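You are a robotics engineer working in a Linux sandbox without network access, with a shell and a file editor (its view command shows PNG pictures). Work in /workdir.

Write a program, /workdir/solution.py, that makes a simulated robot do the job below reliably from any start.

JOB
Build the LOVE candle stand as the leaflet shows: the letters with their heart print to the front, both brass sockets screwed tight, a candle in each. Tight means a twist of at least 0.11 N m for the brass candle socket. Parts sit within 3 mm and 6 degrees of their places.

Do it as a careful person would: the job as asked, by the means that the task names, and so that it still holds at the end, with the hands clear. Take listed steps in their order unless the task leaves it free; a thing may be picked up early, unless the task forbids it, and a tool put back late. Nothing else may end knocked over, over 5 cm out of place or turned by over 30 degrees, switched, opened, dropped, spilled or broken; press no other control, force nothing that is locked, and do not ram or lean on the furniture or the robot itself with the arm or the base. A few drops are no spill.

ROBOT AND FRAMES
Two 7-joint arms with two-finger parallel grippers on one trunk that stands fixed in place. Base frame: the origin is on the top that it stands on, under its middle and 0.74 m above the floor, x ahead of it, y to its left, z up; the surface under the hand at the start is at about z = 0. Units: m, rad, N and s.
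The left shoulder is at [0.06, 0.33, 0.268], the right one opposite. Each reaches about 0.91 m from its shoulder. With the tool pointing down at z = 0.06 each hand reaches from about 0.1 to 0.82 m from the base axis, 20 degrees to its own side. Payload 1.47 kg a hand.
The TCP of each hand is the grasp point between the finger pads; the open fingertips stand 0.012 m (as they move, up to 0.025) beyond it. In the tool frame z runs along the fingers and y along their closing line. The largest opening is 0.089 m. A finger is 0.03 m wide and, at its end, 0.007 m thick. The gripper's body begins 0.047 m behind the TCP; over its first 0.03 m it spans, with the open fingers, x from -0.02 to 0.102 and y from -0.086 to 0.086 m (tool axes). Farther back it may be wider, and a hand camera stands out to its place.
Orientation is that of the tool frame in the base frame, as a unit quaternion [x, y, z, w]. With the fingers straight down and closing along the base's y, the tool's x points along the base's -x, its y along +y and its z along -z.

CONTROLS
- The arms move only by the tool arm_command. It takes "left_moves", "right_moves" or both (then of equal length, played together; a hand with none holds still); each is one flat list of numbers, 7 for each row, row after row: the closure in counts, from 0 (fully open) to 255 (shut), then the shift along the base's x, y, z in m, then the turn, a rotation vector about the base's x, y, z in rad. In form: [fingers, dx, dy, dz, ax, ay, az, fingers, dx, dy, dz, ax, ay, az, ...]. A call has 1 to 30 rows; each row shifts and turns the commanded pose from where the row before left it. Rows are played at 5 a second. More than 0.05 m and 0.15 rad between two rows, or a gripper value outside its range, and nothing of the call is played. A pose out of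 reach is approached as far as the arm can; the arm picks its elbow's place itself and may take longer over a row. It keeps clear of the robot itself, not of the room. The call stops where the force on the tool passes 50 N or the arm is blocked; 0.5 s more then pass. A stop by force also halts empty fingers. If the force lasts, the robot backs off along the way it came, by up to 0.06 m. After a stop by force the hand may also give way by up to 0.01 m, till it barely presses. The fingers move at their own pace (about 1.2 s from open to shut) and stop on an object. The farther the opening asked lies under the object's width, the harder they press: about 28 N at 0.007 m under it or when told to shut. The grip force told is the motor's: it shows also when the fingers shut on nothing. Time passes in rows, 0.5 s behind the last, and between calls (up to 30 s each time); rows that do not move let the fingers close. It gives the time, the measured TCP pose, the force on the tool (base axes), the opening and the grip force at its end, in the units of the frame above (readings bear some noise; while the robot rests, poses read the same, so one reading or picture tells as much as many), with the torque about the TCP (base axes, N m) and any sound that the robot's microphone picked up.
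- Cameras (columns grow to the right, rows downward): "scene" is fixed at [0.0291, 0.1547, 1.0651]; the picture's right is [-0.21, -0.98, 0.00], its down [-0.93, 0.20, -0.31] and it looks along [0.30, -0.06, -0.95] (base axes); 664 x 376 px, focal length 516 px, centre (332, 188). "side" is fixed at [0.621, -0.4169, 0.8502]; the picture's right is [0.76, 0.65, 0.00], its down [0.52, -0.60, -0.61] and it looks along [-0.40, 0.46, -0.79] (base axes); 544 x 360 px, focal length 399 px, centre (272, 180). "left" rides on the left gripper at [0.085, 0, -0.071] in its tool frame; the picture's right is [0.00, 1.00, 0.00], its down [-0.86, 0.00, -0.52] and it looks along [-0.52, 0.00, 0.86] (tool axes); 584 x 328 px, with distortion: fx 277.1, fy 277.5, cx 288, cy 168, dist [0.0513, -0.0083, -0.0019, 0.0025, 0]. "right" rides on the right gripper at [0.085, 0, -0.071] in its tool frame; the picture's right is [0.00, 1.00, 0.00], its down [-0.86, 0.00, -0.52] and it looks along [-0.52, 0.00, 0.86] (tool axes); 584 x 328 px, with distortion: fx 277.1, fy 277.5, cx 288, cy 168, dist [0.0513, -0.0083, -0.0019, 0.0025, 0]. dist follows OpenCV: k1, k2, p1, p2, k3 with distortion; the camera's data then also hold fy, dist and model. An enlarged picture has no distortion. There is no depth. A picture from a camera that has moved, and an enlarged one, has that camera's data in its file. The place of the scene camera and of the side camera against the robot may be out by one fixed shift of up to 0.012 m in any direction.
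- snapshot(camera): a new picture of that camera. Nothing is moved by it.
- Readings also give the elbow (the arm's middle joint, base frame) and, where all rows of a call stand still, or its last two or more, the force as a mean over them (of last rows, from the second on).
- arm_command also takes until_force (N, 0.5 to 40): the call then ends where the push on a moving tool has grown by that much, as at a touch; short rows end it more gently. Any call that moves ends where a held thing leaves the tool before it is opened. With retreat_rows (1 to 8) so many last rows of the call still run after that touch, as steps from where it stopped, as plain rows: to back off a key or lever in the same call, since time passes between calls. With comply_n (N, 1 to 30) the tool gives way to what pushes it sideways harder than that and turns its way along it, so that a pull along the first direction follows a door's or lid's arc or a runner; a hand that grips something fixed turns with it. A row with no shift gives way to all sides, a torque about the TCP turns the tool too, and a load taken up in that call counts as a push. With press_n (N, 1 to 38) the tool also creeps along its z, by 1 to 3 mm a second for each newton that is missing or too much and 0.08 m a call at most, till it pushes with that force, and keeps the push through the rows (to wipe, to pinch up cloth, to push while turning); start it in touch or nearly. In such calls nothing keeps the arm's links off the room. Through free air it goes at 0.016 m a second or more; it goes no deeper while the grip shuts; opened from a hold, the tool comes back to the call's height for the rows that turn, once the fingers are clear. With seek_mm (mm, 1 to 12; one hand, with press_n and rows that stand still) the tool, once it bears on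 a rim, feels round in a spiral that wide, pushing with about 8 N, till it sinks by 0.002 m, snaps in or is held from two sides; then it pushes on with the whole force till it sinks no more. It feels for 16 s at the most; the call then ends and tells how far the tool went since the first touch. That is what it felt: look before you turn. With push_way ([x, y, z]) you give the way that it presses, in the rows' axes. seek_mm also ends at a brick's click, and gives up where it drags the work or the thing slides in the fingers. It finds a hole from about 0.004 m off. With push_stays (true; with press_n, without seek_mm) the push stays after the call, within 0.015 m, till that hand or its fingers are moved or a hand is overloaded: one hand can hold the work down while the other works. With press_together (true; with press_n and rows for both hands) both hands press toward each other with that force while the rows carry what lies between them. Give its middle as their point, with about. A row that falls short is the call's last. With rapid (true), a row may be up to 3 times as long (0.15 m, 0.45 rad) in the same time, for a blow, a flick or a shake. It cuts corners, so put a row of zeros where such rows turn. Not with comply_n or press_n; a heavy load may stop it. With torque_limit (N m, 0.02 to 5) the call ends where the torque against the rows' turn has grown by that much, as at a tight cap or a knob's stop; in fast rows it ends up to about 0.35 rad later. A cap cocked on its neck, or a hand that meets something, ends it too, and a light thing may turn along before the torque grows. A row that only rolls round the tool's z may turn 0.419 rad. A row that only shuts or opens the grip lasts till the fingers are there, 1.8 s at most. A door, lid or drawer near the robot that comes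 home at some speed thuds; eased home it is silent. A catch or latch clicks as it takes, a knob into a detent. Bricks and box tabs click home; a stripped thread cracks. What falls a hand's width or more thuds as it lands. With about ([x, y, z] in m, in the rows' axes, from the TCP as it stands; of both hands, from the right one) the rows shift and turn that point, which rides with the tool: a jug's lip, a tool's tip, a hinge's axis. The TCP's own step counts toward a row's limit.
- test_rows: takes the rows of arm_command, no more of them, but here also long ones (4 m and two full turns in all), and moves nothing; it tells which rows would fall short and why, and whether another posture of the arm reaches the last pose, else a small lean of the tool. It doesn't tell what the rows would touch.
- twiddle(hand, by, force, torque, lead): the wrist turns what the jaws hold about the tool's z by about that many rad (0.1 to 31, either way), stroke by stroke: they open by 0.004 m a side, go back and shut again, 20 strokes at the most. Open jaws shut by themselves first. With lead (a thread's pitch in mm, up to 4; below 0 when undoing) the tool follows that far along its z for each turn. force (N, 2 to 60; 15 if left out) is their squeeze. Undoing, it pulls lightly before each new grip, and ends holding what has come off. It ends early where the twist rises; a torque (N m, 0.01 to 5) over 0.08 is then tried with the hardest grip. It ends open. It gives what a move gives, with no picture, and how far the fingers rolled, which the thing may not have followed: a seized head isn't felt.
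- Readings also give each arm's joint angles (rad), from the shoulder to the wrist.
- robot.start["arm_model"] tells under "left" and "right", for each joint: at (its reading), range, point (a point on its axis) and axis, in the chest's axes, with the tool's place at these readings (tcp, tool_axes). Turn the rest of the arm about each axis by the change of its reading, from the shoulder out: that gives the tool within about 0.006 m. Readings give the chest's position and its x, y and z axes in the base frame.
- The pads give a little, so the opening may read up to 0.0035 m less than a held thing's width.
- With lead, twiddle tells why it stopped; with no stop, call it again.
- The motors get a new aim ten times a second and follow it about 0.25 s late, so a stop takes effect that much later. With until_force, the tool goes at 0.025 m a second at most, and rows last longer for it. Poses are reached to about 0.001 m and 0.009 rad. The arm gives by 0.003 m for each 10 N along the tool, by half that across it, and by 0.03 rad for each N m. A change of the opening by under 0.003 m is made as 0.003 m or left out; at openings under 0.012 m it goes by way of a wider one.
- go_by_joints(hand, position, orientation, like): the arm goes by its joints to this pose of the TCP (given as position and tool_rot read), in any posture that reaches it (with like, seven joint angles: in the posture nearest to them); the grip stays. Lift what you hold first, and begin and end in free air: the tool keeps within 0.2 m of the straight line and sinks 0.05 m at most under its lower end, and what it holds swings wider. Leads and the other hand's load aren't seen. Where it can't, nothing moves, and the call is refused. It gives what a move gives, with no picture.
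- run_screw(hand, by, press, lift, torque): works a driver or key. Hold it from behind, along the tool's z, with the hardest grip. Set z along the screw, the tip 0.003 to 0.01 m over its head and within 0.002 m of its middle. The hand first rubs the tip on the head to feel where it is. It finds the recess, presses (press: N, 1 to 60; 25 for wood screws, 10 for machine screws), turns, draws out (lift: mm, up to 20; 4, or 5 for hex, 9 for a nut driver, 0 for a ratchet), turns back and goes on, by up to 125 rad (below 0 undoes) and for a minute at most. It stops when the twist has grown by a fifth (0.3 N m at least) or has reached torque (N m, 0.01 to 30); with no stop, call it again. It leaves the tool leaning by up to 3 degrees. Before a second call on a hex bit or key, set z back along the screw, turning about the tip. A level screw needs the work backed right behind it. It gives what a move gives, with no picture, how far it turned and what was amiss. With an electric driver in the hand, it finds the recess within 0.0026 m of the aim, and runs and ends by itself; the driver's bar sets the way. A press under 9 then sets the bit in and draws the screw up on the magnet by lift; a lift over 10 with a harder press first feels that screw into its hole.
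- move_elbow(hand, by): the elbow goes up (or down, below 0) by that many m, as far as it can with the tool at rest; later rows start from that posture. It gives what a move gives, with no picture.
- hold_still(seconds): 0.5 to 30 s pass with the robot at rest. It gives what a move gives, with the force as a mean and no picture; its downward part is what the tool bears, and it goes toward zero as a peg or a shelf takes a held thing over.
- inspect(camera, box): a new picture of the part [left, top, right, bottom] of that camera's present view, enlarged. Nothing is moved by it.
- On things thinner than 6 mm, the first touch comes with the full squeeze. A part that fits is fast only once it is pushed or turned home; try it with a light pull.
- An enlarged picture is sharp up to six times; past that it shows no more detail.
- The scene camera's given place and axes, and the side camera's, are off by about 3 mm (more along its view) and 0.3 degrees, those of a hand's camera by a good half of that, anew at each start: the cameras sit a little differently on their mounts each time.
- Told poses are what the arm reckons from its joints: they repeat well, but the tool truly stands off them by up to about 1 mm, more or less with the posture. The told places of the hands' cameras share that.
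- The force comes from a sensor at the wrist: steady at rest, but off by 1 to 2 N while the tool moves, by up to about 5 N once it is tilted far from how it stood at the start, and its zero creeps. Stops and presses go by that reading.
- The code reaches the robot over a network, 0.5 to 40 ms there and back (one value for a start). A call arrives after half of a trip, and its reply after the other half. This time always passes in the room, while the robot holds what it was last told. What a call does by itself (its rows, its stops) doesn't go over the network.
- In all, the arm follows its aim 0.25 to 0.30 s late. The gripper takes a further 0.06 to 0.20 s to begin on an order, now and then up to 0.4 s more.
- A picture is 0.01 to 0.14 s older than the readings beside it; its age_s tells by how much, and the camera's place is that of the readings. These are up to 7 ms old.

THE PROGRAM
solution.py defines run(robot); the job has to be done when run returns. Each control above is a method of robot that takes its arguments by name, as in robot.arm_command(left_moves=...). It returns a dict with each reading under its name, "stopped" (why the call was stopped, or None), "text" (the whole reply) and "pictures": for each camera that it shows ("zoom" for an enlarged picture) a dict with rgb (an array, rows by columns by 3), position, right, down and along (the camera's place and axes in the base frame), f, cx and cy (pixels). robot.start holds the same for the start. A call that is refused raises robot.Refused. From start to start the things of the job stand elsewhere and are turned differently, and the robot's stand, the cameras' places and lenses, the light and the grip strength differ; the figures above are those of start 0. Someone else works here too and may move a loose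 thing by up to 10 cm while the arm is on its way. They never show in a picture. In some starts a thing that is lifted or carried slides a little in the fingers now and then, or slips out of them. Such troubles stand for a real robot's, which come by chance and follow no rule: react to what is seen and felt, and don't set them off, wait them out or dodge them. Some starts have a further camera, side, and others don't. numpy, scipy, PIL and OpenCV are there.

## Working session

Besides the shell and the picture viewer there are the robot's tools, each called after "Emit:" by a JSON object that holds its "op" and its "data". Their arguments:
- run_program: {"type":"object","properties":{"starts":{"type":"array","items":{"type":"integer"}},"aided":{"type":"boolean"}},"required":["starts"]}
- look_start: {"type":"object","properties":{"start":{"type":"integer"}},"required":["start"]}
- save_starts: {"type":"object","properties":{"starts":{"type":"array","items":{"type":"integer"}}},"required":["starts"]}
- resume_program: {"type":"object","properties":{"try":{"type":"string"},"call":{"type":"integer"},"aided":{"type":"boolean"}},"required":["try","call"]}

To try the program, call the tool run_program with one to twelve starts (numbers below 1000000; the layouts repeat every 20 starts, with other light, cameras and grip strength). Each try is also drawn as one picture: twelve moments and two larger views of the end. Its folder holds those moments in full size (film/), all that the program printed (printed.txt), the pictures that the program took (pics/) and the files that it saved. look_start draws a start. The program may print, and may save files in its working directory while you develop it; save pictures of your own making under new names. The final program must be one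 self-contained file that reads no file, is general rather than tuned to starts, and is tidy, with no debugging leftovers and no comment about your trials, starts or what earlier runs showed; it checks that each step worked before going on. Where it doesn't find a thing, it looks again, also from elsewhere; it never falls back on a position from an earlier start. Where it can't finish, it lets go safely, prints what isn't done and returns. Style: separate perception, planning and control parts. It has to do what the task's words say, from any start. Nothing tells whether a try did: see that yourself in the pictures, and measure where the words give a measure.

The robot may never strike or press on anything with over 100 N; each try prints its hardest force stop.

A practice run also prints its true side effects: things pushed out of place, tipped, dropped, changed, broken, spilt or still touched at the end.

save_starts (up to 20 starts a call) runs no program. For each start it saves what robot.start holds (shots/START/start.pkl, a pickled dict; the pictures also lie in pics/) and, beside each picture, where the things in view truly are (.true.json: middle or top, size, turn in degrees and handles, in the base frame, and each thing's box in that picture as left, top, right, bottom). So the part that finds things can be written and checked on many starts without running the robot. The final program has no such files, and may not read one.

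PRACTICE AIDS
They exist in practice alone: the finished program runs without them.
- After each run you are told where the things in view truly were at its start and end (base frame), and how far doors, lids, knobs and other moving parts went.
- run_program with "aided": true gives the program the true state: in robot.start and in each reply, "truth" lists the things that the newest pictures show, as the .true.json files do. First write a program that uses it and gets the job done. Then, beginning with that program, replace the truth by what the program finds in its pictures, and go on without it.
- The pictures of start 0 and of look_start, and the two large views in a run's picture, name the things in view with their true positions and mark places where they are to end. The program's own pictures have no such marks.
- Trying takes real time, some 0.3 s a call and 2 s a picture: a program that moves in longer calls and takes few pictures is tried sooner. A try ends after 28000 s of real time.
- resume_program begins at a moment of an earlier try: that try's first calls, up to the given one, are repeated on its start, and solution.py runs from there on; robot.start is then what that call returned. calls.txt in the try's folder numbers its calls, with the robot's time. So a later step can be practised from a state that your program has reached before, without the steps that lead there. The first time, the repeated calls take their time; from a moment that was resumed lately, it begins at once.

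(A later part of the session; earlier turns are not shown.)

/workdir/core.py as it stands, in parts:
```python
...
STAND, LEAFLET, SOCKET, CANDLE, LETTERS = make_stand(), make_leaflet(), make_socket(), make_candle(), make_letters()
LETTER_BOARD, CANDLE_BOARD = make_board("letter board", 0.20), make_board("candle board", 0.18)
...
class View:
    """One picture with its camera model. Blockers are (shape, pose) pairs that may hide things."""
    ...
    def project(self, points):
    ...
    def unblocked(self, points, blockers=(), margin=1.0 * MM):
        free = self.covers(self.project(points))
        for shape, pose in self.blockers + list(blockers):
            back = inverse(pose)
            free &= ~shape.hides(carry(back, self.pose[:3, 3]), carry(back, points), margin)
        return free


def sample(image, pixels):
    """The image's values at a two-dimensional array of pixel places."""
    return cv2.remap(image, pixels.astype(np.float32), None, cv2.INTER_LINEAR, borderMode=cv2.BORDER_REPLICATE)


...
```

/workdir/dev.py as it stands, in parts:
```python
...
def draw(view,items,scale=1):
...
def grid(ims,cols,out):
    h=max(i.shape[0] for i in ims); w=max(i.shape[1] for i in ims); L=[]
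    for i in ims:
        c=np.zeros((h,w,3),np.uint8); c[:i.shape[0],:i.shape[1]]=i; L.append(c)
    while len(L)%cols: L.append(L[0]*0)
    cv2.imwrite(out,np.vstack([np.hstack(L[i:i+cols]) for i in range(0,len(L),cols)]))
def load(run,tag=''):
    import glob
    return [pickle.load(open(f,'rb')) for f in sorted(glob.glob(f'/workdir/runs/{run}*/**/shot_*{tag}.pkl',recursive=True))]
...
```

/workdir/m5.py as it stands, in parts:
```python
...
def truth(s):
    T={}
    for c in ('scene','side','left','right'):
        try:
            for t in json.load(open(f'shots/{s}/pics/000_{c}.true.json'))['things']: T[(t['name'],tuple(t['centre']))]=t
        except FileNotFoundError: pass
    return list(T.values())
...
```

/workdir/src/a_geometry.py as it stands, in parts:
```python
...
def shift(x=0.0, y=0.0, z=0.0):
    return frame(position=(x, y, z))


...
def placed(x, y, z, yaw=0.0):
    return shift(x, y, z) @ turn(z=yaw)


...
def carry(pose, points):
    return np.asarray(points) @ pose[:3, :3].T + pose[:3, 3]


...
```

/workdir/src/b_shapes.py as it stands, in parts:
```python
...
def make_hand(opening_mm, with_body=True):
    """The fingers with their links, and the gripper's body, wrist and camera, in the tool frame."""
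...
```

Emit:
{"op": "run_program", "data": {"starts": [31,32,33,34,35,36,37,38,39], "aided": true}}

```text
start 31: the program ran to its end; ended at 24 s after 15 calls; force stops 0; side effects: none; picture: runs/011_start31/film.png
truly, at the start (base frame, m): letter stand middle [0.315, -0.059, 0.017], turned -58.0 degrees; block letter l middle [0.4, 0.194, 0.045], turned -88.0 degrees; block letter o middle [0.291, 0.189, 0.045], turned -88.0 degrees; block letter v middle [0.396, 0.294, 0.045], turned -88.0 degrees; block letter e middle [0.286, 0.289, 0.045], turned -88.0 degrees; battery taper candle middle [0.42, -0.303, 0.063], turned -73.0 degrees; battery taper candle middle [0.446, -0.389, 0.063], turned -73.0 degrees; brass candle socket middle [0.329, -0.33, 0.032], turned -73.0 degrees; brass candle socket middle [0.355, -0.416, 0.032], turned -73.0 degrees; leaflet middle [0.6, -0.014, 0.133], turned -86.0 degrees; candle board middle [0.385, -0.36, 0.008], turned -73.0 degrees; letter board middle [0.343, 0.241, 0.008], turned -88.0 degrees
truly, at the end (base frame, m): letter stand middle [0.315, -0.059, 0.017], turned -58.0 degrees; block letter l middle [0.4, 0.194, 0.045], turned -88.0 degrees; block letter o middle [0.291, 0.189, 0.045], turned -88.0 degrees; block letter v middle [0.396, 0.294, 0.045], turned -88.0 degrees; block letter e middle [0.286, 0.289, 0.045], turned -88.0 degrees; battery taper candle middle [0.42, -0.303, 0.063], turned -73.0 degrees; battery taper candle middle [0.446, -0.389, 0.063], turned -73.0 degrees; brass candle socket middle [0.329, -0.33, 0.032], turned -73.0 degrees; brass candle socket middle [0.355, -0.416, 0.032], turned -73.0 degrees; candle board middle [0.385, -0.36, 0.008], turned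 -73.0 degrees; letter board middle [0.343, 0.241, 0.008], turned -88.0 degrees; leaflet middle [0.6, -0.014, 0.133], turned -86.0 degrees
left 0.0 [ 0.03 -0.4   0.04  2.23  0.02  1.32  0.07] 0.062 [ 0.028 -0.403  0.047  2.231  0.017  1.309  0.065] [-0.0071  0.329   0.558 ] 8.1 [0.4199 0.2995 0.2991]
right 0.0 [ 0.03 -0.4   0.04  2.23  0.02  1.32  0.07] 0.056 [ 0.035 -0.4    0.04   2.225  0.014  1.318  0.07 ] [-0.006  -0.3299  0.558 ] 15.8 [ 0.4195 -0.3006  0.3002]
left 0.0 [ 0.47 -0.09  0.06  1.93  0.01  1.3   1.03] 0.009 [ 0.112 -0.096  0.4    1.93   0.038  1.302  1.002] [0.0782 0.3071 0.5638] 17.8 [0.45   0.1002 0.3003]
left 0.0 [ 0.03 -0.4   0.04  2.23  0.02  1.32  0.07] 0.001 [ 0.021 -0.4    0.049  2.222  0.024  1.321  0.058] [-0.0061  0.3291  0.5579] 20.0 [0.4199 0.3008 0.301 ]
right 0.0 [ 0.47 -0.09  0.06  1.93  0.01  1.3   1.03] 0.009 [ 0.127 -0.096  0.389  1.93   0.035  1.299  1.005] [ 0.0779 -0.3079  0.564 ] 22.0 [ 0.4501 -0.0992  0.3001]
right 0.0 [ 0.03 -0.4   0.04  2.23  0.02  1.32  0.07] 0.001 [ 0.031 -0.398  0.04   2.225  0.019  1.316  0.063] [-0.005  -0.3301  0.558 ] 24.0 [ 0.4203 -0.3005  0.2998]

start 32: the program ran to its end; ended at 21 s after 13 calls; force stops 0; side effects: none; picture: runs/011_start32/film.png
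truly, at the start (base frame, m): letter stand middle [0.322, 0.044, 0.017], turned 81.0 degrees; block letter l middle [0.421, 0.317, 0.045], turned -78.0 degrees; block letter o middle [0.313, 0.294, 0.045], turned -78.0 degrees; block letter v middle [0.4, 0.415, 0.045], turned -78.0 degrees; block letter e middle [0.292, 0.392, 0.045], turned -78.0 degrees; battery taper candle middle [0.419, -0.256, 0.063], turned -106.0 degrees; battery taper candle middle [0.395, -0.342, 0.063], turned -106.0 degrees; brass candle socket middle [0.328, -0.23, 0.032], turned -106.0 degrees; brass candle socket middle [0.303, -0.316, 0.032], turned -106.0 degrees; leaflet middle [0.622, 0.078, 0.133], turned -90.0 degrees; letter board middle [0.357, 0.355, 0.008], turned -78.0 degrees; candle board middle [0.359, -0.285, 0.008], turned -106.0 degrees
truly, at the end (base frame, m): letter stand middle [0.322, 0.044, 0.017], turned 81.0 degrees; block letter l middle [0.421, 0.317, 0.045], turned -78.0 degrees; block letter o middle [0.313, 0.294, 0.045], turned -78.0 degrees; block letter v middle [0.4, 0.415, 0.045], turned -78.0 degrees; block letter e middle [0.292, 0.392, 0.045], turned -78.0 degrees; battery taper candle middle [0.419, -0.256, 0.063], turned -106.0 degrees; battery taper candle middle [0.395, -0.342, 0.063], turned -106.0 degrees; brass candle socket middle [0.328, -0.23, 0.032], turned -106.0 degrees; brass candle socket middle [0.303, -0.316, 0.032], turned -106.0 degrees; candle board middle [0.359, -0.285, 0.008], turned -106.0 degrees; letter board middle [0.357, 0.355, 0.008], turned -78.0 degrees; leaflet middle [0.622, 0.078, 0.133], turned -90.0 degrees
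left 0.0 [ 0.03 -0.4   0.04  2.23  0.02  1.32  0.07] 0.003 [ 0.049 -0.4    0.023  2.229  0.014  1.309  0.068] [-0.0052  0.332   0.558 ] 6.6 [0.4207 0.3011 0.2987]
right 0.0 [ 0.03 -0.4   0.04  2.23  0.02  1.32  0.07] 0.008 [ 0.11  -0.4   -0.023  2.227 -0.007  1.312  0.096] [-0.005  -0.338   0.5579] 13.2 [ 0.42   -0.3001  0.2996]
left 0.0 [ 0.47 -0.09  0.06  1.93  0.01  1.3   1.03] 0.008 [ 0.14  -0.094  0.374  1.932  0.035  1.299  1.002] [0.0781 0.3082 0.5642] 15.4 [0.4507 0.1003 0.2997]
left 0.0 [ 0.03 -0.4   0.04  2.23  0.02  1.32  0.07] 0.002 [ 0.044 -0.398  0.031  2.225  0.016  1.316  0.07 ] [-0.0051  0.3311  0.559 ] 17.4 [0.4206 0.3005 0.2995]
right 0.0 [ 0.47 -0.09  0.06  1.93  0.01  1.3   1.03] 0.007 [ 0.201 -0.093  0.318  1.934  0.031  1.295  1.011] [ 0.0789 -0.3091  0.564 ] 19.4 [ 0.4506 -0.0993  0.299 ]
right 0.0 [ 0.03 -0.4   0.04  2.23  0.02  1.32  0.07] 0.007 [ 0.096 -0.4   -0.014  2.227 -0.002  1.314  0.087] [-0.005  -0.3372  0.558 ] 21.5 [ 0.4203 -0.3004  0.2996]

start 33: the program ran to its end; ended at 22 s after 13 calls; force stops 0; side effects: none; picture: runs/011_start33/film.png
truly, at the start (base frame, m): letter stand middle [0.332, -0.088, 0.017], turned -76.0 degrees; block letter l middle [0.35, 0.16, 0.045], turned -90.0 degrees; block letter o middle [0.24, 0.16, 0.045], turned -90.0 degrees; block letter v middle [0.35, 0.26, 0.045], turned -90.0 degrees; block letter e middle [0.24, 0.26, 0.045], turned -90.0 degrees; battery taper candle middle [0.345, -0.365, 0.063], turned -90.0 degrees; battery taper candle middle [0.345, -0.455, 0.063], turned -90.0 degrees; brass candle socket middle [0.253, -0.351, 0.032], turned 82.0 degrees; brass candle socket middle [0.269, -0.47, 0.032], turned 149.0 degrees; leaflet middle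 [0.558, -0.072, 0.133], turned -90.0 degrees; candle board middle [0.295, -0.41, 0.008], turned -90.0 degrees; letter board middle [0.295, 0.21, 0.008], turned -90.0 degrees
truly, at the end (base frame, m): letter stand middle [0.332, -0.088, 0.017], turned -76.0 degrees; block letter l middle [0.35, 0.16, 0.045], turned -90.0 degrees; block letter o middle [0.24, 0.16, 0.045], turned -90.0 degrees; block letter v middle [0.35, 0.26, 0.045], turned -90.0 degrees; block letter e middle [0.24, 0.26, 0.045], turned -90.0 degrees; battery taper candle middle [0.345, -0.365, 0.063], turned -90.0 degrees; battery taper candle middle [0.345, -0.455, 0.063], turned -90.0 degrees; brass candle socket middle [0.253, -0.351, 0.032], turned 82.0 degrees; brass candle socket middle [0.269, -0.47, 0.032], turned 149.0 degrees; letter board middle [0.295, 0.21, 0.008], turned -90.0 degrees; candle board middle [0.295, -0.41, 0.008], turned -90.0 degrees; leaflet middle [0.558, -0.072, 0.133], turned -90.0 degrees
left 0.0 [ 0.03 -0.4   0.04  2.23  0.02  1.32  0.07] 0.016 [-0.115 -0.407  0.166  2.229  0.072  1.312  0.021] [-0.0069  0.3141  0.5579] 6.8 [0.4205 0.2991 0.2997]
right 0.0 [ 0.03 -0.4   0.04  2.23  0.02  1.32  0.07] 0.034 [-0.271 -0.419  0.295  2.225  0.119  1.319 -0.031] [-0.007  -0.2959  0.5562] 13.6 [ 0.4208 -0.2998  0.2991]
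left 0.0 [ 0.47 -0.09  0.06  1.93  0.01  1.3   1.03] 0.014 [-0.033 -0.098  0.543  1.927  0.051  1.302  0.99 ] [0.0771 0.3029 0.5641] 15.6 [0.4504 0.0985 0.2993]
left 0.0 [ 0.03 -0.4   0.04  2.23  0.02  1.32  0.07] 0.015 [-0.105 -0.408  0.159  2.232  0.063  1.311  0.03 ] [-0.0081  0.3149  0.5572] 17.6 [0.4197 0.2996 0.2992]
right 0.0 [ 0.47 -0.09  0.06  1.94  0.01  1.3   1.03] 0.021 [-0.243 -0.119  0.733  1.932  0.087  1.3    0.956] [ 0.0722 -0.2971  0.5641] 19.6 [ 0.4506 -0.0994  0.2992]
right 0.0 [ 0.03 -0.4   0.04  2.23  0.02  1.32  0.07] 0.039 [-0.309 -0.428  0.323  2.229  0.134  1.319 -0.042] [-0.0069 -0.291   0.5548] 21.7 [ 0.4203 -0.3007  0.2991]

start 34: the program ran to its end; ended at 24 s after 14 calls; force stops 0; side effects: none; picture: runs/011_start34/film.png
truly, at the start (base frame, m): letter stand middle [0.305, -0.109, 0.017], turned -85.0 degrees; block letter l middle [0.349, 0.148, 0.045], turned -88.0 degrees; block letter o middle [0.239, 0.144, 0.045], turned -88.0 degrees; block letter v middle [0.346, 0.247, 0.045], turned -88.0 degrees; block letter e middle [0.236, 0.244, 0.045], turned -88.0 degrees; battery taper candle middle [0.395, -0.365, 0.063], turned -92.0 degrees; battery taper candle middle [0.391, -0.455, 0.063], turned -92.0 degrees; brass candle socket middle [0.3, -0.362, 0.032], turned -92.0 degrees; brass candle socket middle [0.296, -0.452, 0.032], turned -92.0 degrees; leaflet middle [0.576, -0.138, 0.133], turned -89.0 degrees; candle board middle [0.343, -0.408, 0.008], turned -92.0 degrees; letter board middle [0.292, 0.196, 0.008], turned -88.0 degrees
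truly, at the end (base frame, m): letter stand middle [0.305, -0.109, 0.017], turned -85.0 degrees; block letter l middle [0.349, 0.148, 0.045], turned -88.0 degrees; block letter o middle [0.239, 0.144, 0.045], turned -88.0 degrees; block letter v middle [0.346, 0.247, 0.045], turned -88.0 degrees; block letter e middle [0.236, 0.244, 0.045], turned -88.0 degrees; battery taper candle middle [0.395, -0.365, 0.063], turned -92.0 degrees; battery taper candle middle [0.391, -0.455, 0.063], turned -92.0 degrees; brass candle socket middle [0.3, -0.362, 0.032], turned -92.0 degrees; brass candle socket middle [0.296, -0.452, 0.032], turned -92.0 degrees; leaflet middle [0.576, -0.138, 0.133], turned -89.0 degrees; candle board middle [0.343, -0.408, 0.008], turned -92.0 degrees; letter board middle [0.292, 0.196, 0.008], turned -88.0 degrees
left 0.0 [ 0.03 -0.4   0.04  2.23  0.02  1.32  0.07] 0.089 [ 0.028 -0.4    0.044  2.227  0.021  1.314  0.061] [-0.0059  0.3301  0.5581] 8.7 [0.4201 0.3    0.2998]
right 0.0 [ 0.03 -0.4   0.04  2.23  0.02  1.32  0.07] 0.033 [-0.265 -0.417  0.288  2.225  0.119  1.319 -0.031] [-0.0061 -0.2969  0.5561] 15.4 [ 0.4208 -0.3006  0.2993]
left 0.0 [ 0.47 -0.09  0.06  1.93  0.01  1.3   1.03] 0.009 [ 0.115 -0.096  0.401  1.932  0.033  1.3    1.007] [0.078  0.307  0.5639] 17.6 [0.4496 0.1002 0.2995]
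left 0.0 [ 0.03 -0.4   0.04  2.23  0.02  1.32  0.07] 0.0 [ 0.021 -0.401  0.052  2.227  0.021  1.314  0.065] [-0.0061  0.329   0.5579] 19.6 [0.4203 0.3002 0.3001]
right 0.0 [ 0.47 -0.09  0.06  1.93  0.01  1.3   1.03] 0.021 [-0.248 -0.12   0.737  1.93   0.086  1.304  0.958] [ 0.0719 -0.2972  0.5641] 21.7 [ 0.45   -0.0998  0.2996]
right 0.0 [ 0.03 -0.4   0.04  2.23  0.02  1.32  0.07] 0.034 [-0.271 -0.424  0.29   2.231  0.127  1.318 -0.038] [-0.0079 -0.2961  0.556 ] 23.7 [ 0.4198 -0.3002  0.2995]

start 35: the program ran to its end; ended at 21 s after 13 calls; force stops 0; side effects: none; picture: runs/011_start35/film.png
truly, at the start (base frame, m): letter stand middle [0.335, -0.05, 0.017], turned -95.0 degrees; block letter l middle [0.4, 0.236, 0.045], turned -95.0 degrees; block letter o middle [0.291, 0.244, 0.045], turned -95.0 degrees; block letter v middle [0.408, 0.335, 0.045], turned -95.0 degrees; block letter e middle [0.298, 0.344, 0.045], turned -95.0 degrees; battery taper candle middle [0.418, -0.367, 0.063], turned -112.0 degrees; battery taper candle middle [0.385, -0.451, 0.063], turned -112.0 degrees; brass candle socket middle [0.33, -0.332, 0.032], turned -112.0 degrees; brass candle socket middle [0.297, -0.416, 0.032], turned -112.0 degrees; leaflet middle [0.589, -0.085, 0.133], turned -90.0 degrees; letter board middle [0.349, 0.29, 0.008], turned -95.0 degrees; candle board middle [0.355, -0.39, 0.008], turned -112.0 degrees
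truly, at the end (base frame, m): letter stand middle [0.335, -0.05, 0.017], turned -95.0 degrees; block letter l middle [0.4, 0.236, 0.045], turned -95.0 degrees; block letter o middle [0.291, 0.244, 0.045], turned -95.0 degrees; block letter v middle [0.408, 0.335, 0.045], turned -95.0 degrees; block letter e middle [0.298, 0.344, 0.045], turned -95.0 degrees; battery taper candle middle [0.418, -0.367, 0.063], turned -112.0 degrees; battery taper candle middle [0.385, -0.451, 0.063], turned -112.0 degrees; brass candle socket middle [0.33, -0.332, 0.032], turned -112.0 degrees; brass candle socket middle [0.297, -0.416, 0.032], turned -112.0 degrees; letter board middle [0.349, 0.29, 0.008], turned -95.0 degrees; candle board middle [0.355, -0.39, 0.008], turned -112.0 degrees; leaflet middle [0.589, -0.085, 0.133], turned -90.0 degrees
left 0.0 [ 0.03 -0.4   0.04  2.23  0.02  1.32  0.07] 0.01 [-0.056 -0.401  0.113  2.227  0.047  1.314  0.031] [-0.0061  0.3198  0.5582] 6.4 [0.4204 0.3011 0.2992]
right 0.0 [ 0.03 -0.4   0.04  2.23  0.02  1.32  0.07] 0.022 [ 0.232 -0.407 -0.126  2.229 -0.049  1.314  0.126] [-0.005 -0.352  0.558] 12.7 [ 0.4199 -0.3004  0.2997]
left 0.0 [ 0.47 -0.09  0.06  1.93  0.01  1.3   1.03] 0.012 [ 0.03  -0.099  0.476  1.934  0.051  1.299  0.988] [0.077  0.3049 0.5641] 14.9 [0.45   0.1001 0.2989]
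left 0.0 [ 0.03 -0.4   0.04  2.23  0.02  1.32  0.07] 0.009 [-0.052 -0.4    0.112  2.225  0.044  1.318  0.04 ] [-0.0061  0.321   0.558 ] 17.1 [0.4202 0.3007 0.2998]
right 0.0 [ 0.47 -0.09  0.06  1.93  0.01  1.3   1.03] 0.004 [ 0.319 -0.093  0.202  1.934  0.024  1.299  1.011] [ 0.0799 -0.3121  0.565 ] 19.2 [ 0.4497 -0.0996  0.2997]
right 0.0 [ 0.03 -0.4   0.04  2.23  0.02  1.32  0.07] 0.024 [ 0.248 -0.41  -0.136  2.232 -0.059  1.312  0.141] [-0.005 -0.354  0.557] 21.2 [ 0.4191 -0.301   0.2997]

start 36: the program ran to its end; ended at 22 s after 14 calls; force stops 0; side effects: none; picture: runs/011_start36/film.png
truly, at the start (base frame, m): letter stand middle [0.377, -0.018, 0.017], turned 84.0 degrees; block letter l middle [0.396, 0.274, 0.045], turned -98.0 degrees; block letter o middle [0.287, 0.289, 0.045], turned -98.0 degrees; block letter v middle [0.41, 0.373, 0.045], turned -98.0 degrees; block letter e middle [0.301, 0.389, 0.045], turned -98.0 degrees; battery taper candle middle [0.402, -0.256, 0.063], turned -91.0 degrees; battery taper candle middle [0.401, -0.346, 0.063], turned -91.0 degrees; brass candle socket middle [0.307, -0.255, 0.032], turned -91.0 degrees; brass candle socket middle [0.322, -0.332, 0.032], turned -29.0 degrees; candle board middle [0.351, -0.301, 0.008], turned -91.0 degrees; letter board middle [0.349, 0.332, 0.008], turned -98.0 degrees; leaflet middle [0.602, 0.044, 0.133], turned -94.0 degrees
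truly, at the end (base frame, m): letter stand middle [0.377, -0.018, 0.017], turned 84.0 degrees; block letter l middle [0.396, 0.274, 0.045], turned -98.0 degrees; block letter o middle [0.287, 0.289, 0.045], turned -98.0 degrees; block letter v middle [0.41, 0.373, 0.045], turned -98.0 degrees; block letter e middle [0.301, 0.389, 0.045], turned -98.0 degrees; battery taper candle middle [0.402, -0.256, 0.063], turned -91.0 degrees; battery taper candle middle [0.401, -0.346, 0.063], turned -91.0 degrees; brass candle socket middle [0.307, -0.255, 0.032], turned -91.0 degrees; brass candle socket middle [0.322, -0.332, 0.032], turned -29.0 degrees; candle board middle [0.351, -0.301, 0.008], turned -91.0 degrees; letter board middle [0.349, 0.332, 0.008], turned -98.0 degrees; leaflet middle [0.602, 0.044, 0.133], turned -94.0 degrees
left 0.0 [ 0.03 -0.4   0.04  2.23  0.02  1.32  0.07] 0.001 [ 0.033 -0.396  0.04   2.225  0.017  1.314  0.068] [-0.0049  0.3298  0.5589] 6.3 [0.4209 0.3001 0.2991]
right 0.0 [ 0.03 -0.4   0.04  2.23  0.02  1.32  0.07] 0.063 [ 0.03  -0.396  0.045  2.224  0.019  1.316  0.066] [-0.0049 -0.329   0.5591] 14.2 [ 0.4205 -0.2993  0.2988]
left 0.0 [ 0.47 -0.09  0.06  1.93  0.01  1.3   1.03] 0.009 [ 0.126 -0.091  0.391  1.929  0.033  1.302  1.   ] [0.079  0.3069 0.5641] 16.2 [0.4504 0.0991 0.2992]
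left 0.0 [ 0.03 -0.4   0.04  2.23  0.02  1.32  0.07] 0.0 [ 0.03  -0.4    0.044  2.229  0.016  1.309  0.065] [-0.0062  0.3299  0.558 ] 18.2 [0.4207 0.3007 0.2989]
right 0.0 [ 0.47 -0.09  0.06  1.94  0.01  1.3   1.03] 0.009 [ 0.119 -0.099  0.394  1.934  0.038  1.3    1.   ] [ 0.076  -0.3081  0.5639] 20.2 [ 0.4494 -0.1001  0.3009]
right 0.0 [ 0.03 -0.4   0.04  2.23  0.02  1.32  0.07] 0.001 [ 0.028 -0.401  0.044  2.225  0.021  1.319  0.061] [-0.0059 -0.3301  0.5579] 22.3 [ 0.4194 -0.3005  0.301 ]

start 37: the program ran to its end; ended at 21 s after 13 calls; force stops 0; side effects: none; picture: runs/011_start37/film.png
truly, at the start (base frame, m): letter stand middle [0.318, -0.079, 0.017], turned 60.0 degrees; block letter l middle [0.404, 0.203, 0.045], turned -93.0 degrees; block letter o middle [0.295, 0.208, 0.045], turned -93.0 degrees; block letter v middle [0.41, 0.303, 0.045], turned -93.0 degrees; block letter e middle [0.3, 0.309, 0.045], turned -93.0 degrees; battery taper candle middle [0.429, -0.371, 0.063], turned -97.0 degrees; battery taper candle middle [0.419, -0.46, 0.063], turned -97.0 degrees; brass candle socket middle [0.335, -0.36, 0.032], turned -97.0 degrees; brass candle socket middle [0.324, -0.449, 0.032], turned -97.0 degrees; candle board middle [0.374, -0.41, 0.008], turned -97.0 degrees; leaflet middle [0.59, -0.133, 0.133], turned -90.0 degrees; letter board middle [0.352, 0.256, 0.008], turned -93.0 degrees
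truly, at the end (base frame, m): letter stand middle [0.318, -0.079, 0.017], turned 60.0 degrees; block letter l middle [0.404, 0.203, 0.045], turned -93.0 degrees; block letter o middle [0.295, 0.208, 0.045], turned -93.0 degrees; block letter v middle [0.41, 0.303, 0.045], turned -93.0 degrees; block letter e middle [0.3, 0.309, 0.045], turned -93.0 degrees; battery taper candle middle [0.429, -0.371, 0.063], turned -97.0 degrees; battery taper candle middle [0.419, -0.46, 0.063], turned -97.0 degrees; brass candle socket middle [0.335, -0.36, 0.032], turned -97.0 degrees; brass candle socket middle [0.324, -0.449, 0.032], turned -97.0 degrees; letter board middle [0.352, 0.256, 0.008], turned -93.0 degrees; candle board middle [0.374, -0.41, 0.008], turned -97.0 degrees; leaflet middle [0.59, -0.133, 0.133], turned -90.0 degrees
left 0.0 [ 0.03 -0.4   0.04  2.23  0.02  1.31  0.07] 0.006 [-0.017 -0.403  0.086  2.227  0.035  1.316  0.054] [-0.007   0.324   0.5581] 6.3 [0.4195 0.2995 0.2999]
right 0.0 [ 0.03 -0.4   0.04  2.23  0.02  1.32  0.07] 0.043 [-0.344 -0.429  0.351  2.227  0.148  1.323 -0.063] [-0.0067 -0.2868  0.5549] 12.8 [ 0.4203 -0.301   0.2988]
left 0.0 [ 0.47 -0.09  0.06  1.93  0.01  1.3   1.03] 0.012 [ 0.068 -0.103  0.442  1.941  0.047  1.293  0.993] [0.075  0.3061 0.5639] 14.9 [0.4486 0.0999 0.299 ]
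left 0.0 [ 0.03 -0.4   0.04  2.23  0.02  1.31  0.07] 0.006 [-0.017 -0.405  0.084  2.232  0.035  1.312  0.052] [-0.007   0.3241  0.558 ] 16.8 [0.4193 0.3    0.299 ]
right 0.0 [ 0.47 -0.09  0.06  1.93  0.01  1.3   1.03] 0.023 [-0.297 -0.126  0.78   1.93   0.094  1.306  0.953] [ 0.0709 -0.2949  0.563 ] 18.9 [ 0.4502 -0.1004  0.2996]
right 0.0 [ 0.03 -0.4   0.04  2.23  0.02  1.32  0.07] 0.044 [-0.347 -0.433  0.353  2.225  0.148  1.328 -0.061] [-0.0071 -0.286   0.555 ] 20.9 [ 0.4196 -0.3007  0.2999]

start 38: the program ran to its end; ended at 21 s after 13 calls; force stops 0; side effects: none; picture: runs/011_start38/film.png
truly, at the start (base frame, m): letter stand middle [0.284, 0.014, 0.017], turned -95.0 degrees; block letter l middle [0.35, 0.26, 0.045], turned -90.0 degrees; block letter o middle [0.24, 0.26, 0.045], turned -90.0 degrees; block letter v middle [0.35, 0.36, 0.045], turned -90.0 degrees; block letter e middle [0.24, 0.36, 0.045], turned -90.0 degrees; battery taper candle middle [0.379, -0.293, 0.063], turned -119.0 degrees; battery taper candle middle [0.335, -0.372, 0.063], turned -119.0 degrees; brass candle socket middle [0.285, -0.261, 0.032], turned -22.0 degrees; brass candle socket middle [0.264, -0.336, 0.032], turned 30.0 degrees; leaflet middle [0.56, 0.016, 0.133], turned -92.0 degrees; candle board middle [0.314, -0.308, 0.008], turned -119.0 degrees; letter board middle [0.295, 0.31, 0.008], turned -90.0 degrees
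truly, at the end (base frame, m): letter stand middle [0.284, 0.014, 0.017], turned -95.0 degrees; block letter l middle [0.35, 0.26, 0.045], turned -90.0 degrees; block letter o middle [0.24, 0.26, 0.045], turned -90.0 degrees; block letter v middle [0.35, 0.36, 0.045], turned -90.0 degrees; block letter e middle [0.24, 0.36, 0.045], turned -90.0 degrees; battery taper candle middle [0.379, -0.293, 0.063], turned -119.0 degrees; battery taper candle middle [0.335, -0.372, 0.063], turned -119.0 degrees; brass candle socket middle [0.285, -0.261, 0.032], turned -22.0 degrees; brass candle socket middle [0.264, -0.336, 0.032], turned 30.0 degrees; candle board middle [0.314, -0.308, 0.008], turned -119.0 degrees; letter board middle [0.295, 0.31, 0.008], turned -90.0 degrees; leaflet middle [0.56, 0.016, 0.133], turned -92.0 degrees
left 0.0 [ 0.03 -0.4   0.04  2.23  0.02  1.32  0.07] 0.032 [ 0.314 -0.408 -0.197  2.227 -0.077  1.318  0.152] [-0.003   0.3608  0.5568] 6.3 [0.4201 0.3012 0.2994]
right 0.0 [ 0.03 -0.4   0.04  2.23  0.02  1.32  0.07] 0.027 [ 0.279 -0.407 -0.164  2.227 -0.063  1.318  0.145] [-0.003  -0.3568  0.558 ] 12.7 [ 0.4197 -0.2995  0.2998]
left 0.0 [ 0.47 -0.09  0.06  1.93  0.01  1.3   1.03] 0.002 [ 0.4   -0.094  0.127  1.939  0.01   1.293  1.023] [0.08   0.3141 0.5649] 14.7 [0.4497 0.1003 0.2994]
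left 0.0 [ 0.03 -0.4   0.04  2.23  0.02  1.32  0.07] 0.032 [ 0.321 -0.407 -0.197  2.225 -0.082  1.321  0.159] [-0.0022  0.361   0.558 ] 16.7 [0.4195 0.3005 0.299 ]
right 0.0 [ 0.47 -0.09  0.06  1.93  0.01  1.3   1.03] 0.003 [ 0.367 -0.087  0.162  1.932  0.012  1.3    1.025] [ 0.0809 -0.313   0.564 ] 18.7 [ 0.4494 -0.0995  0.2991]
right 0.0 [ 0.03 -0.4   0.04  2.23  0.02  1.32  0.07] 0.023 [ 0.246 -0.407 -0.134  2.231 -0.058  1.314  0.138] [-0.0041 -0.353   0.5582] 20.6 [ 0.4195 -0.3001  0.2989]

start 39: the program ran to its end; ended at 23 s after 14 calls; force stops 0; side effects: none; picture: runs/011_start39/film.png
truly, at the start (base frame, m): letter stand middle [0.364, -0.047, 0.017], turned -111.0 degrees; block letter l middle [0.405, 0.243, 0.045], turned -89.0 degrees; block letter o middle [0.295, 0.241, 0.045], turned -89.0 degrees; block letter v middle [0.403, 0.343, 0.045], turned -89.0 degrees; block letter e middle [0.293, 0.341, 0.045], turned -89.0 degrees; battery taper candle middle [0.433, -0.319, 0.063], turned -92.0 degrees; battery taper candle middle [0.429, -0.409, 0.063], turned -92.0 degrees; brass candle socket middle [0.338, -0.315, 0.032], turned -92.0 degrees; brass candle socket middle [0.334, -0.405, 0.032], turned -92.0 degrees; letter board middle [0.349, 0.292, 0.008], turned -89.0 degrees; leaflet middle [0.619, -0.098, 0.133], turned -92.0 degrees; candle board middle [0.381, -0.362, 0.008], turned -92.0 degrees
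truly, at the end (base frame, m): letter stand middle [0.364, -0.047, 0.017], turned -111.0 degrees; block letter l middle [0.405, 0.243, 0.045], turned -89.0 degrees; block letter o middle [0.295, 0.241, 0.045], turned -89.0 degrees; block letter v middle [0.403, 0.343, 0.045], turned -89.0 degrees; block letter e middle [0.293, 0.341, 0.045], turned -89.0 degrees; battery taper candle middle [0.433, -0.319, 0.063], turned -92.0 degrees; battery taper candle middle [0.429, -0.409, 0.063], turned -92.0 degrees; brass candle socket middle [0.338, -0.315, 0.032], turned -92.0 degrees; brass candle socket middle [0.334, -0.405, 0.032], turned -92.0 degrees; candle board middle [0.381, -0.362, 0.008], turned -92.0 degrees; letter board middle [0.349, 0.292, 0.008], turned -89.0 degrees; leaflet middle [0.619, -0.098, 0.133], turned -92.0 degrees
left 0.0 [ 0.03 -0.4   0.04  2.23  0.02  1.32  0.07] 0.005 [ 0.082 -0.4   -0.002  2.229  0.     1.311  0.082] [-0.0049  0.335   0.5582] 6.7 [0.4207 0.3005 0.2989]
right 0.0 [ 0.03 -0.4   0.04  2.23  0.02  1.32  0.07] 0.063 [ 0.024 -0.401  0.047  2.227  0.023  1.312  0.065] [-0.0059 -0.3289  0.5581] 14.4 [ 0.4203 -0.2999  0.3   ]
left 0.0 [ 0.47 -0.09  0.06  1.93  0.01  1.3   1.03] 0.007 [ 0.173 -0.089  0.344  1.929  0.035  1.3    1.009] [0.0801 0.3089 0.5641] 16.6 [0.4508 0.099  0.2997]
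left 0.0 [ 0.03 -0.4   0.04  2.23  0.02  1.32  0.07] 0.004 [ 0.072 -0.401  0.007  2.227  0.007  1.312  0.073] [-0.0061  0.334   0.5579] 18.6 [0.4202 0.3007 0.3002]
right 0.0 [ 0.47 -0.09  0.06  1.93  0.01  1.3   1.03] 0.009 [ 0.117 -0.091  0.396  1.925  0.037  1.307  0.997] [ 0.0789 -0.3069  0.5641] 20.8 [ 0.4503 -0.1001  0.2999]
right 0.0 [ 0.03 -0.4   0.04  2.23  0.02  1.32  0.07] 0.001 [ 0.021 -0.401  0.054  2.227  0.017  1.314  0.066] [-0.0071 -0.3291  0.5578] 22.8 [ 0.4198 -0.3004  0.3   ]
```

```bash
cd /workdir && cat > data.py <<'E'
import glob, json
from dev import *
from m5 import truth
def views(s):
    f=glob.glob(f'/workdir/runs/0[01][019]_start{s+20}/**/views.pkl',recursive=True)[0]; out=[]
    for rgb,told,focal,centre,dist,bl in pickle.load(open(f,'rb')):
        p=dict(rgb=rgb,right=told[:3,0],down=told[:3,1],along=told[:3,2],position=told[:3,3],f=focal[0],fy=focal[1],cx=centre[0]+.5,cy=centre[1]+.5,dist=dist)
        out.append(View(p,np.eye(4),[(make_hand(89,False),b) for b in bl]))
    return out
def true(s):
    out={}
    for t in truth(s):
        c=t['centre']; n=t['name']; y=np.radians([v for k,v in t.items() if 'turn' in k or 'yaw' in k][0])
        if n=='letter stand': k,p='stand',placed(c[0],c[1],.027,y)
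        elif n.startswith('block'): k,p=n[-1].upper(),placed(c[0],c[1],.015,y)
        elif 'taper' in n: k,p='candle',placed(c[0],c[1],.003,y)
        elif 'socket' in n: k,p='socket',placed(c[0],c[1],.015,y)
        elif n=='leaflet': k,p=n,placed(c[0],c[1],0,y)@shift(y=-.096)
        else: k,p=n,placed(c[0],c[1],.015,y)
        out.setdefault(k,[]).append(p)
    return out
SH=dict(stand=STAND,leaflet=LEAFLET,socket=SOCKET,candle=CANDLE,**LETTERS); SH['letter board']=LETTER_BOARD; SH['candle board']=CANDLE_BOARD
if __name__=='__main__':
    print(truth(0)[0])
    ims=[]
    for s in (0,7,13):
        V=views(s); T=true(s)
        for v in V[:2]+V[3:]: ims.append(draw(v,[(SH[k],p) for k in T for p in T[k]] if s==0 else []))
    grid(ims,3,'tmp/a.png')
E
python data.py
```

```text
{'name': 'letter stand', 'centre': [0.326, 0.118, 0.017], 'size': [0.34, 0.08, 0.034], 'yaw': -79.0, 'tilt': 0, 'foot_top_z': [0.0, 0.034], 'box': [304, -9, 604, 85]}
```

View /workdir/tmp/a.png

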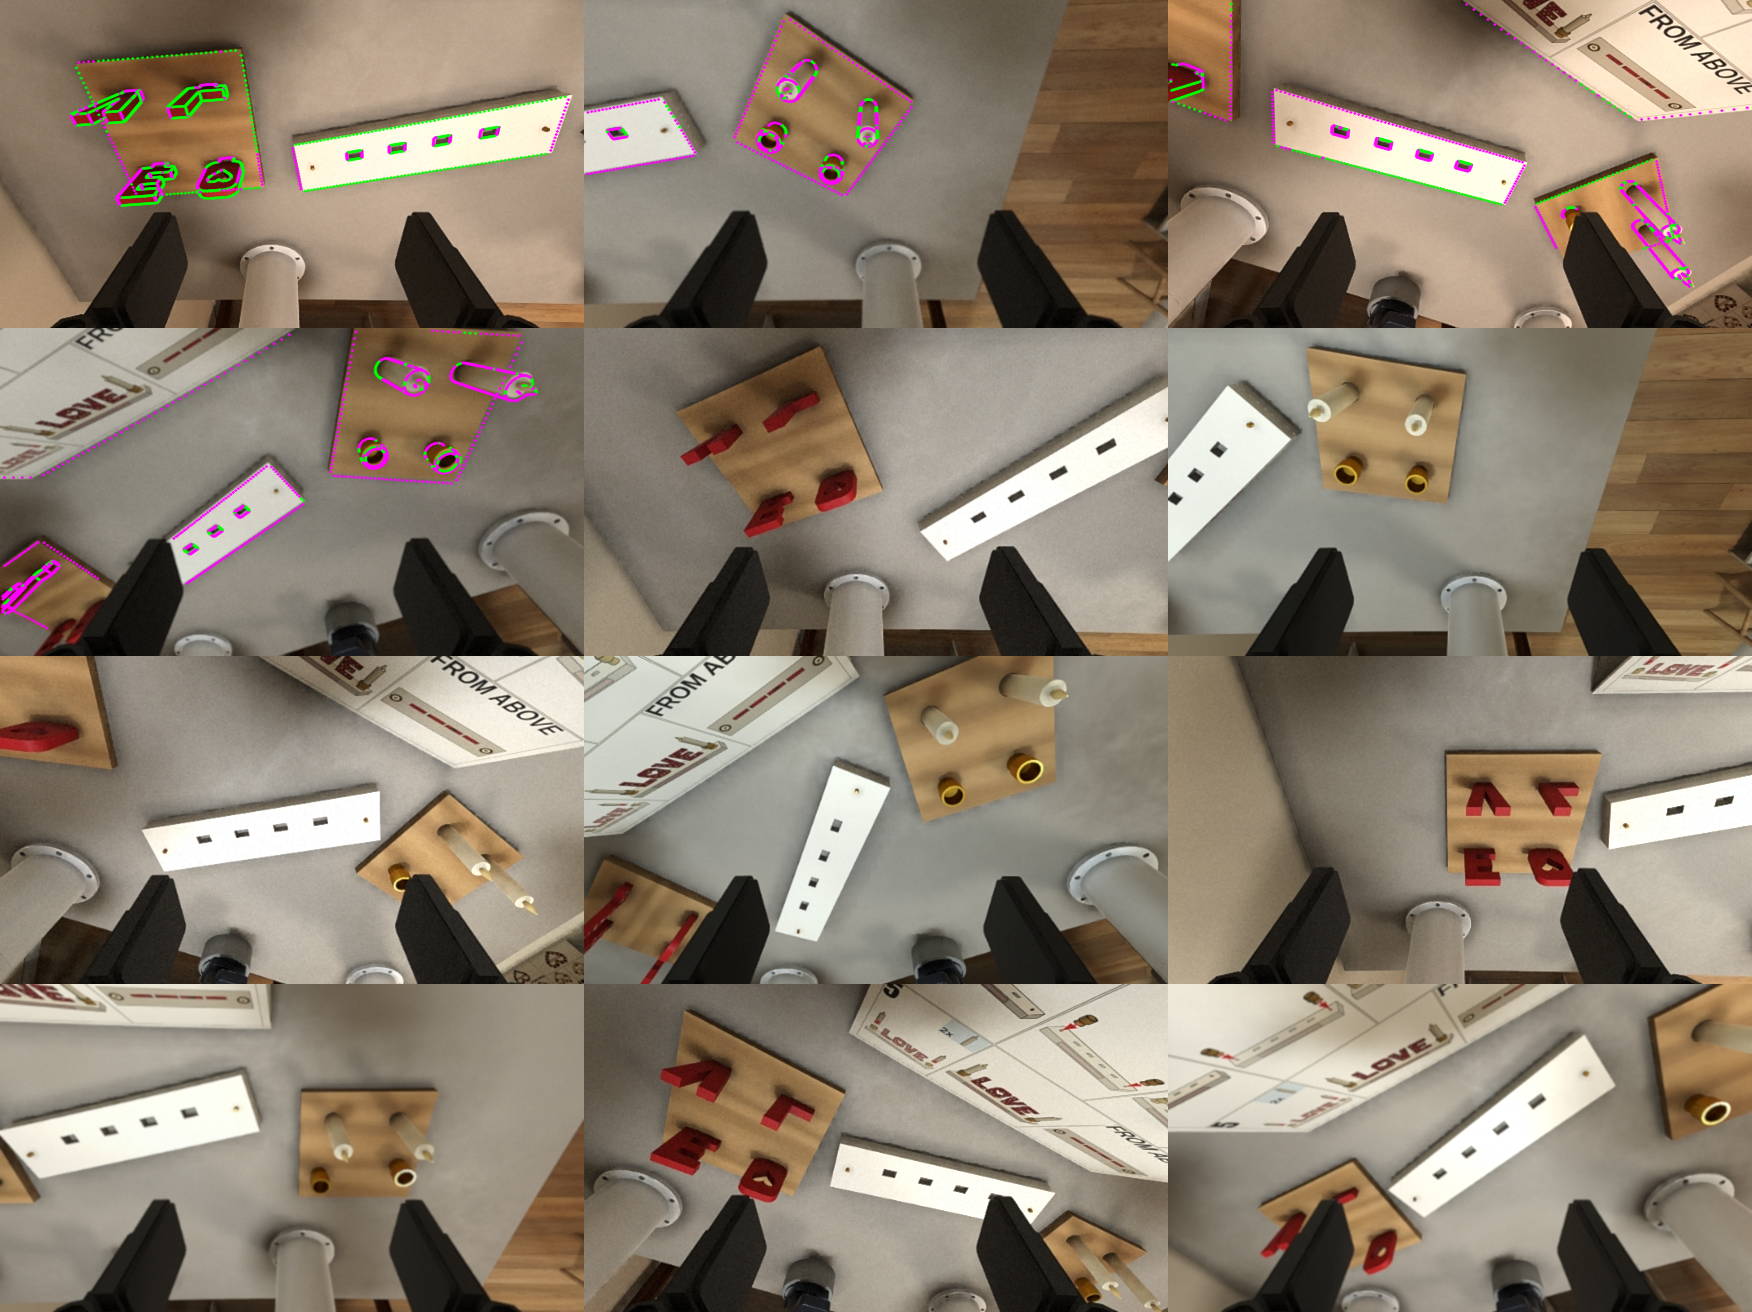

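```bash
cd /workdir && cat > s1.py <<'E'
from data import *
S={}
for s in range(20):
    V=views(s); T=true(s); allb=[(SH[k],p) for k in T for p in T[k]]
    for i,v in enumerate(V):
        im=np.log(cv2.GaussianBlur(v.rgb.astype(np.float32),(0,0),1)+6); med=np.median(im.reshape(-1,3),0)
        def add(k,P,bl):
            P=P[v.unblocked(P,bl)]
            if len(P)<4: return
            c=sample(im,v.project(P)[None])[0]
            S.setdefault((k,i==2),[]).append(np.c_[c[:,0]-c[:,1],c[:,1]-c[:,2],c[:,1],c[:,1]-med[1],c[:,2]-med[2],c[:,0]-2*c[:,1]+c[:,2]])
        for k in T:
            for p in T[k]:
                core=SH[k].core.copy()
                if k in('stand','letter board','candle board'): core[:,2]=0
                if k=='leaflet': core[:,1]=core[:,2]*155/265
                add(SH[k].colour+k[:6]*(SH[k].colour=='pale'),carry(p,core),[b for b in allb if b[1] is not p and (b[0].name not in('letter board','candle board'))])
        P=np.c_[np.random.uniform(.15,.5,60),np.random.uniform(-.5,.5,60),np.full(60,.002)]
        add('table',P,allb)
for k in sorted(S):
    x=np.vstack(S[k]); print(k,len(x)); print('   ',' | '.join(n+str(np.percentile(x[:,j],[3,15,50,85,97]).round(2)) for j,n in enumerate(['a','b','G','G-m','B-m','a-b'])))
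S=load('007'); print(len(S), [ (i,f.split('_')[-1][:-4]) for i,f in enumerate(sorted(glob.glob('runs/007*/**/shot_*.pkl',recursive=True)))])
S=load('003'); print(len(S), [ (i,f.split('_')[-1][:-4]) for i,f in enumerate(sorted(glob.glob('runs/003*/**/shot_*.pkl',recursive=True)))])
E
python s1.py
```

```text
('brass', False) 1214
    a[0.12 0.27 0.48 0.66 0.8 ] | b[0.3  0.98 1.27 1.7  1.86] | G[2.98 3.41 4.23 4.79 5.12] | G-m[-1.93 -1.53 -0.7  -0.13  0.17] | B-m[-3.02 -2.77 -2.11 -1.03 -0.1 ] | a-b[-1.31 -1.16 -0.85 -0.5  -0.13]
('brass', True) 640
    a[-0.01  0.29  0.39  0.51  0.61] | b[0.   0.59 1.11 1.35 1.51] | G[3.35 3.77 4.12 4.48 5.44] | G-m[-1.48 -1.01 -0.71 -0.36  0.75] | B-m[-2.58 -2.25 -1.76 -0.93  0.85] | a-b[-1.01 -0.9  -0.72 -0.25 -0.01]
('palecandle', False) 1436
    a[0.05 0.09 0.13 0.17 0.21] | b[0.15 0.23 0.31 0.43 0.5 ] | G[4.68 4.81 4.95 5.1  5.26] | G-m[-0.22 -0.11 -0.    0.16  0.32] | B-m[-0.48 -0.37 -0.2   0.02  0.3 ] | a-b[-0.31 -0.27 -0.17 -0.12 -0.09]
('palecandle', True) 640
    a[-0.01  0.05  0.1   0.17  0.24] | b[0.01 0.15 0.22 0.3  0.36] | G[4.41 4.6  4.9  5.16 5.39] | G-m[-0.34 -0.19  0.05  0.3   0.7 ] | B-m[-0.58 -0.35 -0.06  0.23  0.81] | a-b[-0.17 -0.15 -0.12 -0.07 -0.01]
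('paleleafle', False) 559
    a[-0.02  0.01  0.05  0.12  0.33] | b[0.02 0.06 0.09 0.15 0.2 ] | G[4.33 4.86 5.21 5.4  5.48] | G-m[-0.6  -0.09  0.29  0.46  0.5 ] | B-m[-0.63 -0.12  0.31  0.5   0.59] | a-b[-0.1  -0.08 -0.05 -0.    0.2 ]
('paleleafle', True) 320
    a[-0.02  0.01  0.03  0.11  0.31] | b[0.04 0.06 0.09 0.12 0.17] | G[4.23 4.84 5.13 5.25 5.32] | G-m[-0.47  0.    0.32  0.4   0.45] | B-m[-0.54 -0.01  0.35  0.44  0.48] | a-b[-0.08 -0.07 -0.05 -0.01  0.19]
('red', False) 2599
    a[0.27 0.64 1.2  1.41 1.52] | b[-0.02  0.07  0.18  0.37  0.44] | G[2.61 2.91 3.23 3.8  4.41] | G-m[-2.28 -2.   -1.71 -1.13 -0.53] | B-m[-2.37 -2.09 -1.74 -1.21 -0.68] | a-b[-0.1   0.24  1.04  1.28  1.42]
('red', True) 1220
    a[0.21 0.34 0.82 1.19 1.34] | b[-0.02  0.07  0.23  0.37  0.42] | G[3.04 3.3  3.68 4.32 4.7 ] | G-m[-1.75 -1.51 -1.13 -0.51 -0.19] | B-m[-1.87 -1.61 -1.22 -0.76 -0.45] | a-b[-0.12 -0.02  0.58  1.09  1.29]
('table', False) 2004
    a[-0.01  0.01  0.04  0.08  0.17] | b[0.02 0.06 0.08 0.13 0.19] | G[4.47 4.8  5.03 5.16 5.24] | G-m[-0.44 -0.13  0.1   0.21  0.28] | B-m[-0.45 -0.12  0.15  0.28  0.39] | a-b[-0.08 -0.06 -0.04 -0.02  0.01]
('table', True) 781
    a[-0.01  0.02  0.04  0.09  0.15] | b[0.02 0.06 0.09 0.14 0.2 ] | G[4.22 4.55 4.79 4.96 5.2 ] | G-m[-0.55 -0.28 -0.03  0.1   0.41] | B-m[-0.65 -0.31 -0.01  0.13  0.51] | a-b[-0.09 -0.07 -0.05 -0.02  0.01]
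('white', False) 1178
    a[-0.04 -0.02  0.    0.02  0.04] | b[-0.01  0.    0.04  0.07  0.08] | G[5.28 5.45 5.52 5.56 5.56] | G-m[0.3  0.52 0.57 0.64 0.69] | B-m[0.37 0.59 0.66 0.77 0.83] | a-b[-0.08 -0.06 -0.03 -0.    0.  ]
('white', True) 320
    a[-0.04 -0.    0.02  0.04  0.1 ] | b[0.01 0.04 0.06 0.08 0.1 ] | G[4.96 5.28 5.36 5.45 5.49] | G-m[0.16 0.49 0.54 0.6  0.64] | B-m[0.19 0.54 0.59 0.65 0.71] | a-b[-0.06 -0.06 -0.04 -0.02  0.01]
('wood', False) 1093
    a[0.18 0.21 0.25 0.29 0.36] | b[0.32 0.36 0.41 0.45 0.49] | G[4.35 4.57 4.85 5.03 5.12] | G-m[-0.57 -0.36 -0.07  0.08  0.16] | B-m[-0.9  -0.68 -0.35 -0.14 -0.03] | a-b[-0.2  -0.19 -0.16 -0.13 -0.1 ]
('wood', True) 558
    a[0.04 0.21 0.25 0.3  0.36] | b[0.07 0.38 0.42 0.46 0.49] | G[4.26 4.48 4.68 4.85 5.05] | G-m[-0.54 -0.28 -0.14 -0.01  0.32] | B-m[-0.84 -0.61 -0.46 -0.32  0.35] | a-b[-0.21 -0.19 -0.16 -0.13 -0.01]
20 [(0, 'cal'), (1, 'cal'), (2, 'cal'), (3, 'cal'), (4, 'let'), (5, 'let'), (6, 'held'), (7, 'over'), (8, 'done'), (9, 'let'), (10, 'let'), (11, 'held'), (12, 'over'), (13, 'done'), (14, 'cand'), (15, 'cand'), (16, 'held'), (17, 'over'), (18, 'done'), (19, '')]
22 [(0, 'socket'), (1, 'socket'), (2, 'taper'), (3, 'taper'), (4, 'stand'), (5, 'stand'), (6, 'stud'), (7, 'stand'), (8, 'stand'), (9, 'stand'), (10, 'stand'), (11, 'stand'), (12, 'stand'), (13, 'stud'), (14, 'l'), (15, 'l'), (16, 'v'), (17, 'v'), (18, 'o'), (19, 'o'), (20, 'e'), (21, 'e')]
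```

```bash
cd /workdir && python -c "
from data import *
S=load('003'); ims=[S[i]['pic']['rgb'][:,:,::-1] for i in (14,15,16,17,18,19,20,21)]
S=load('007'); ims+=[S[i]['pic']['rgb'][:,:,::-1] for i in (4,6,7,11,12,16,17)]
grid(ims,3,'tmp/a.png')
"
```

```text
(no output)
```

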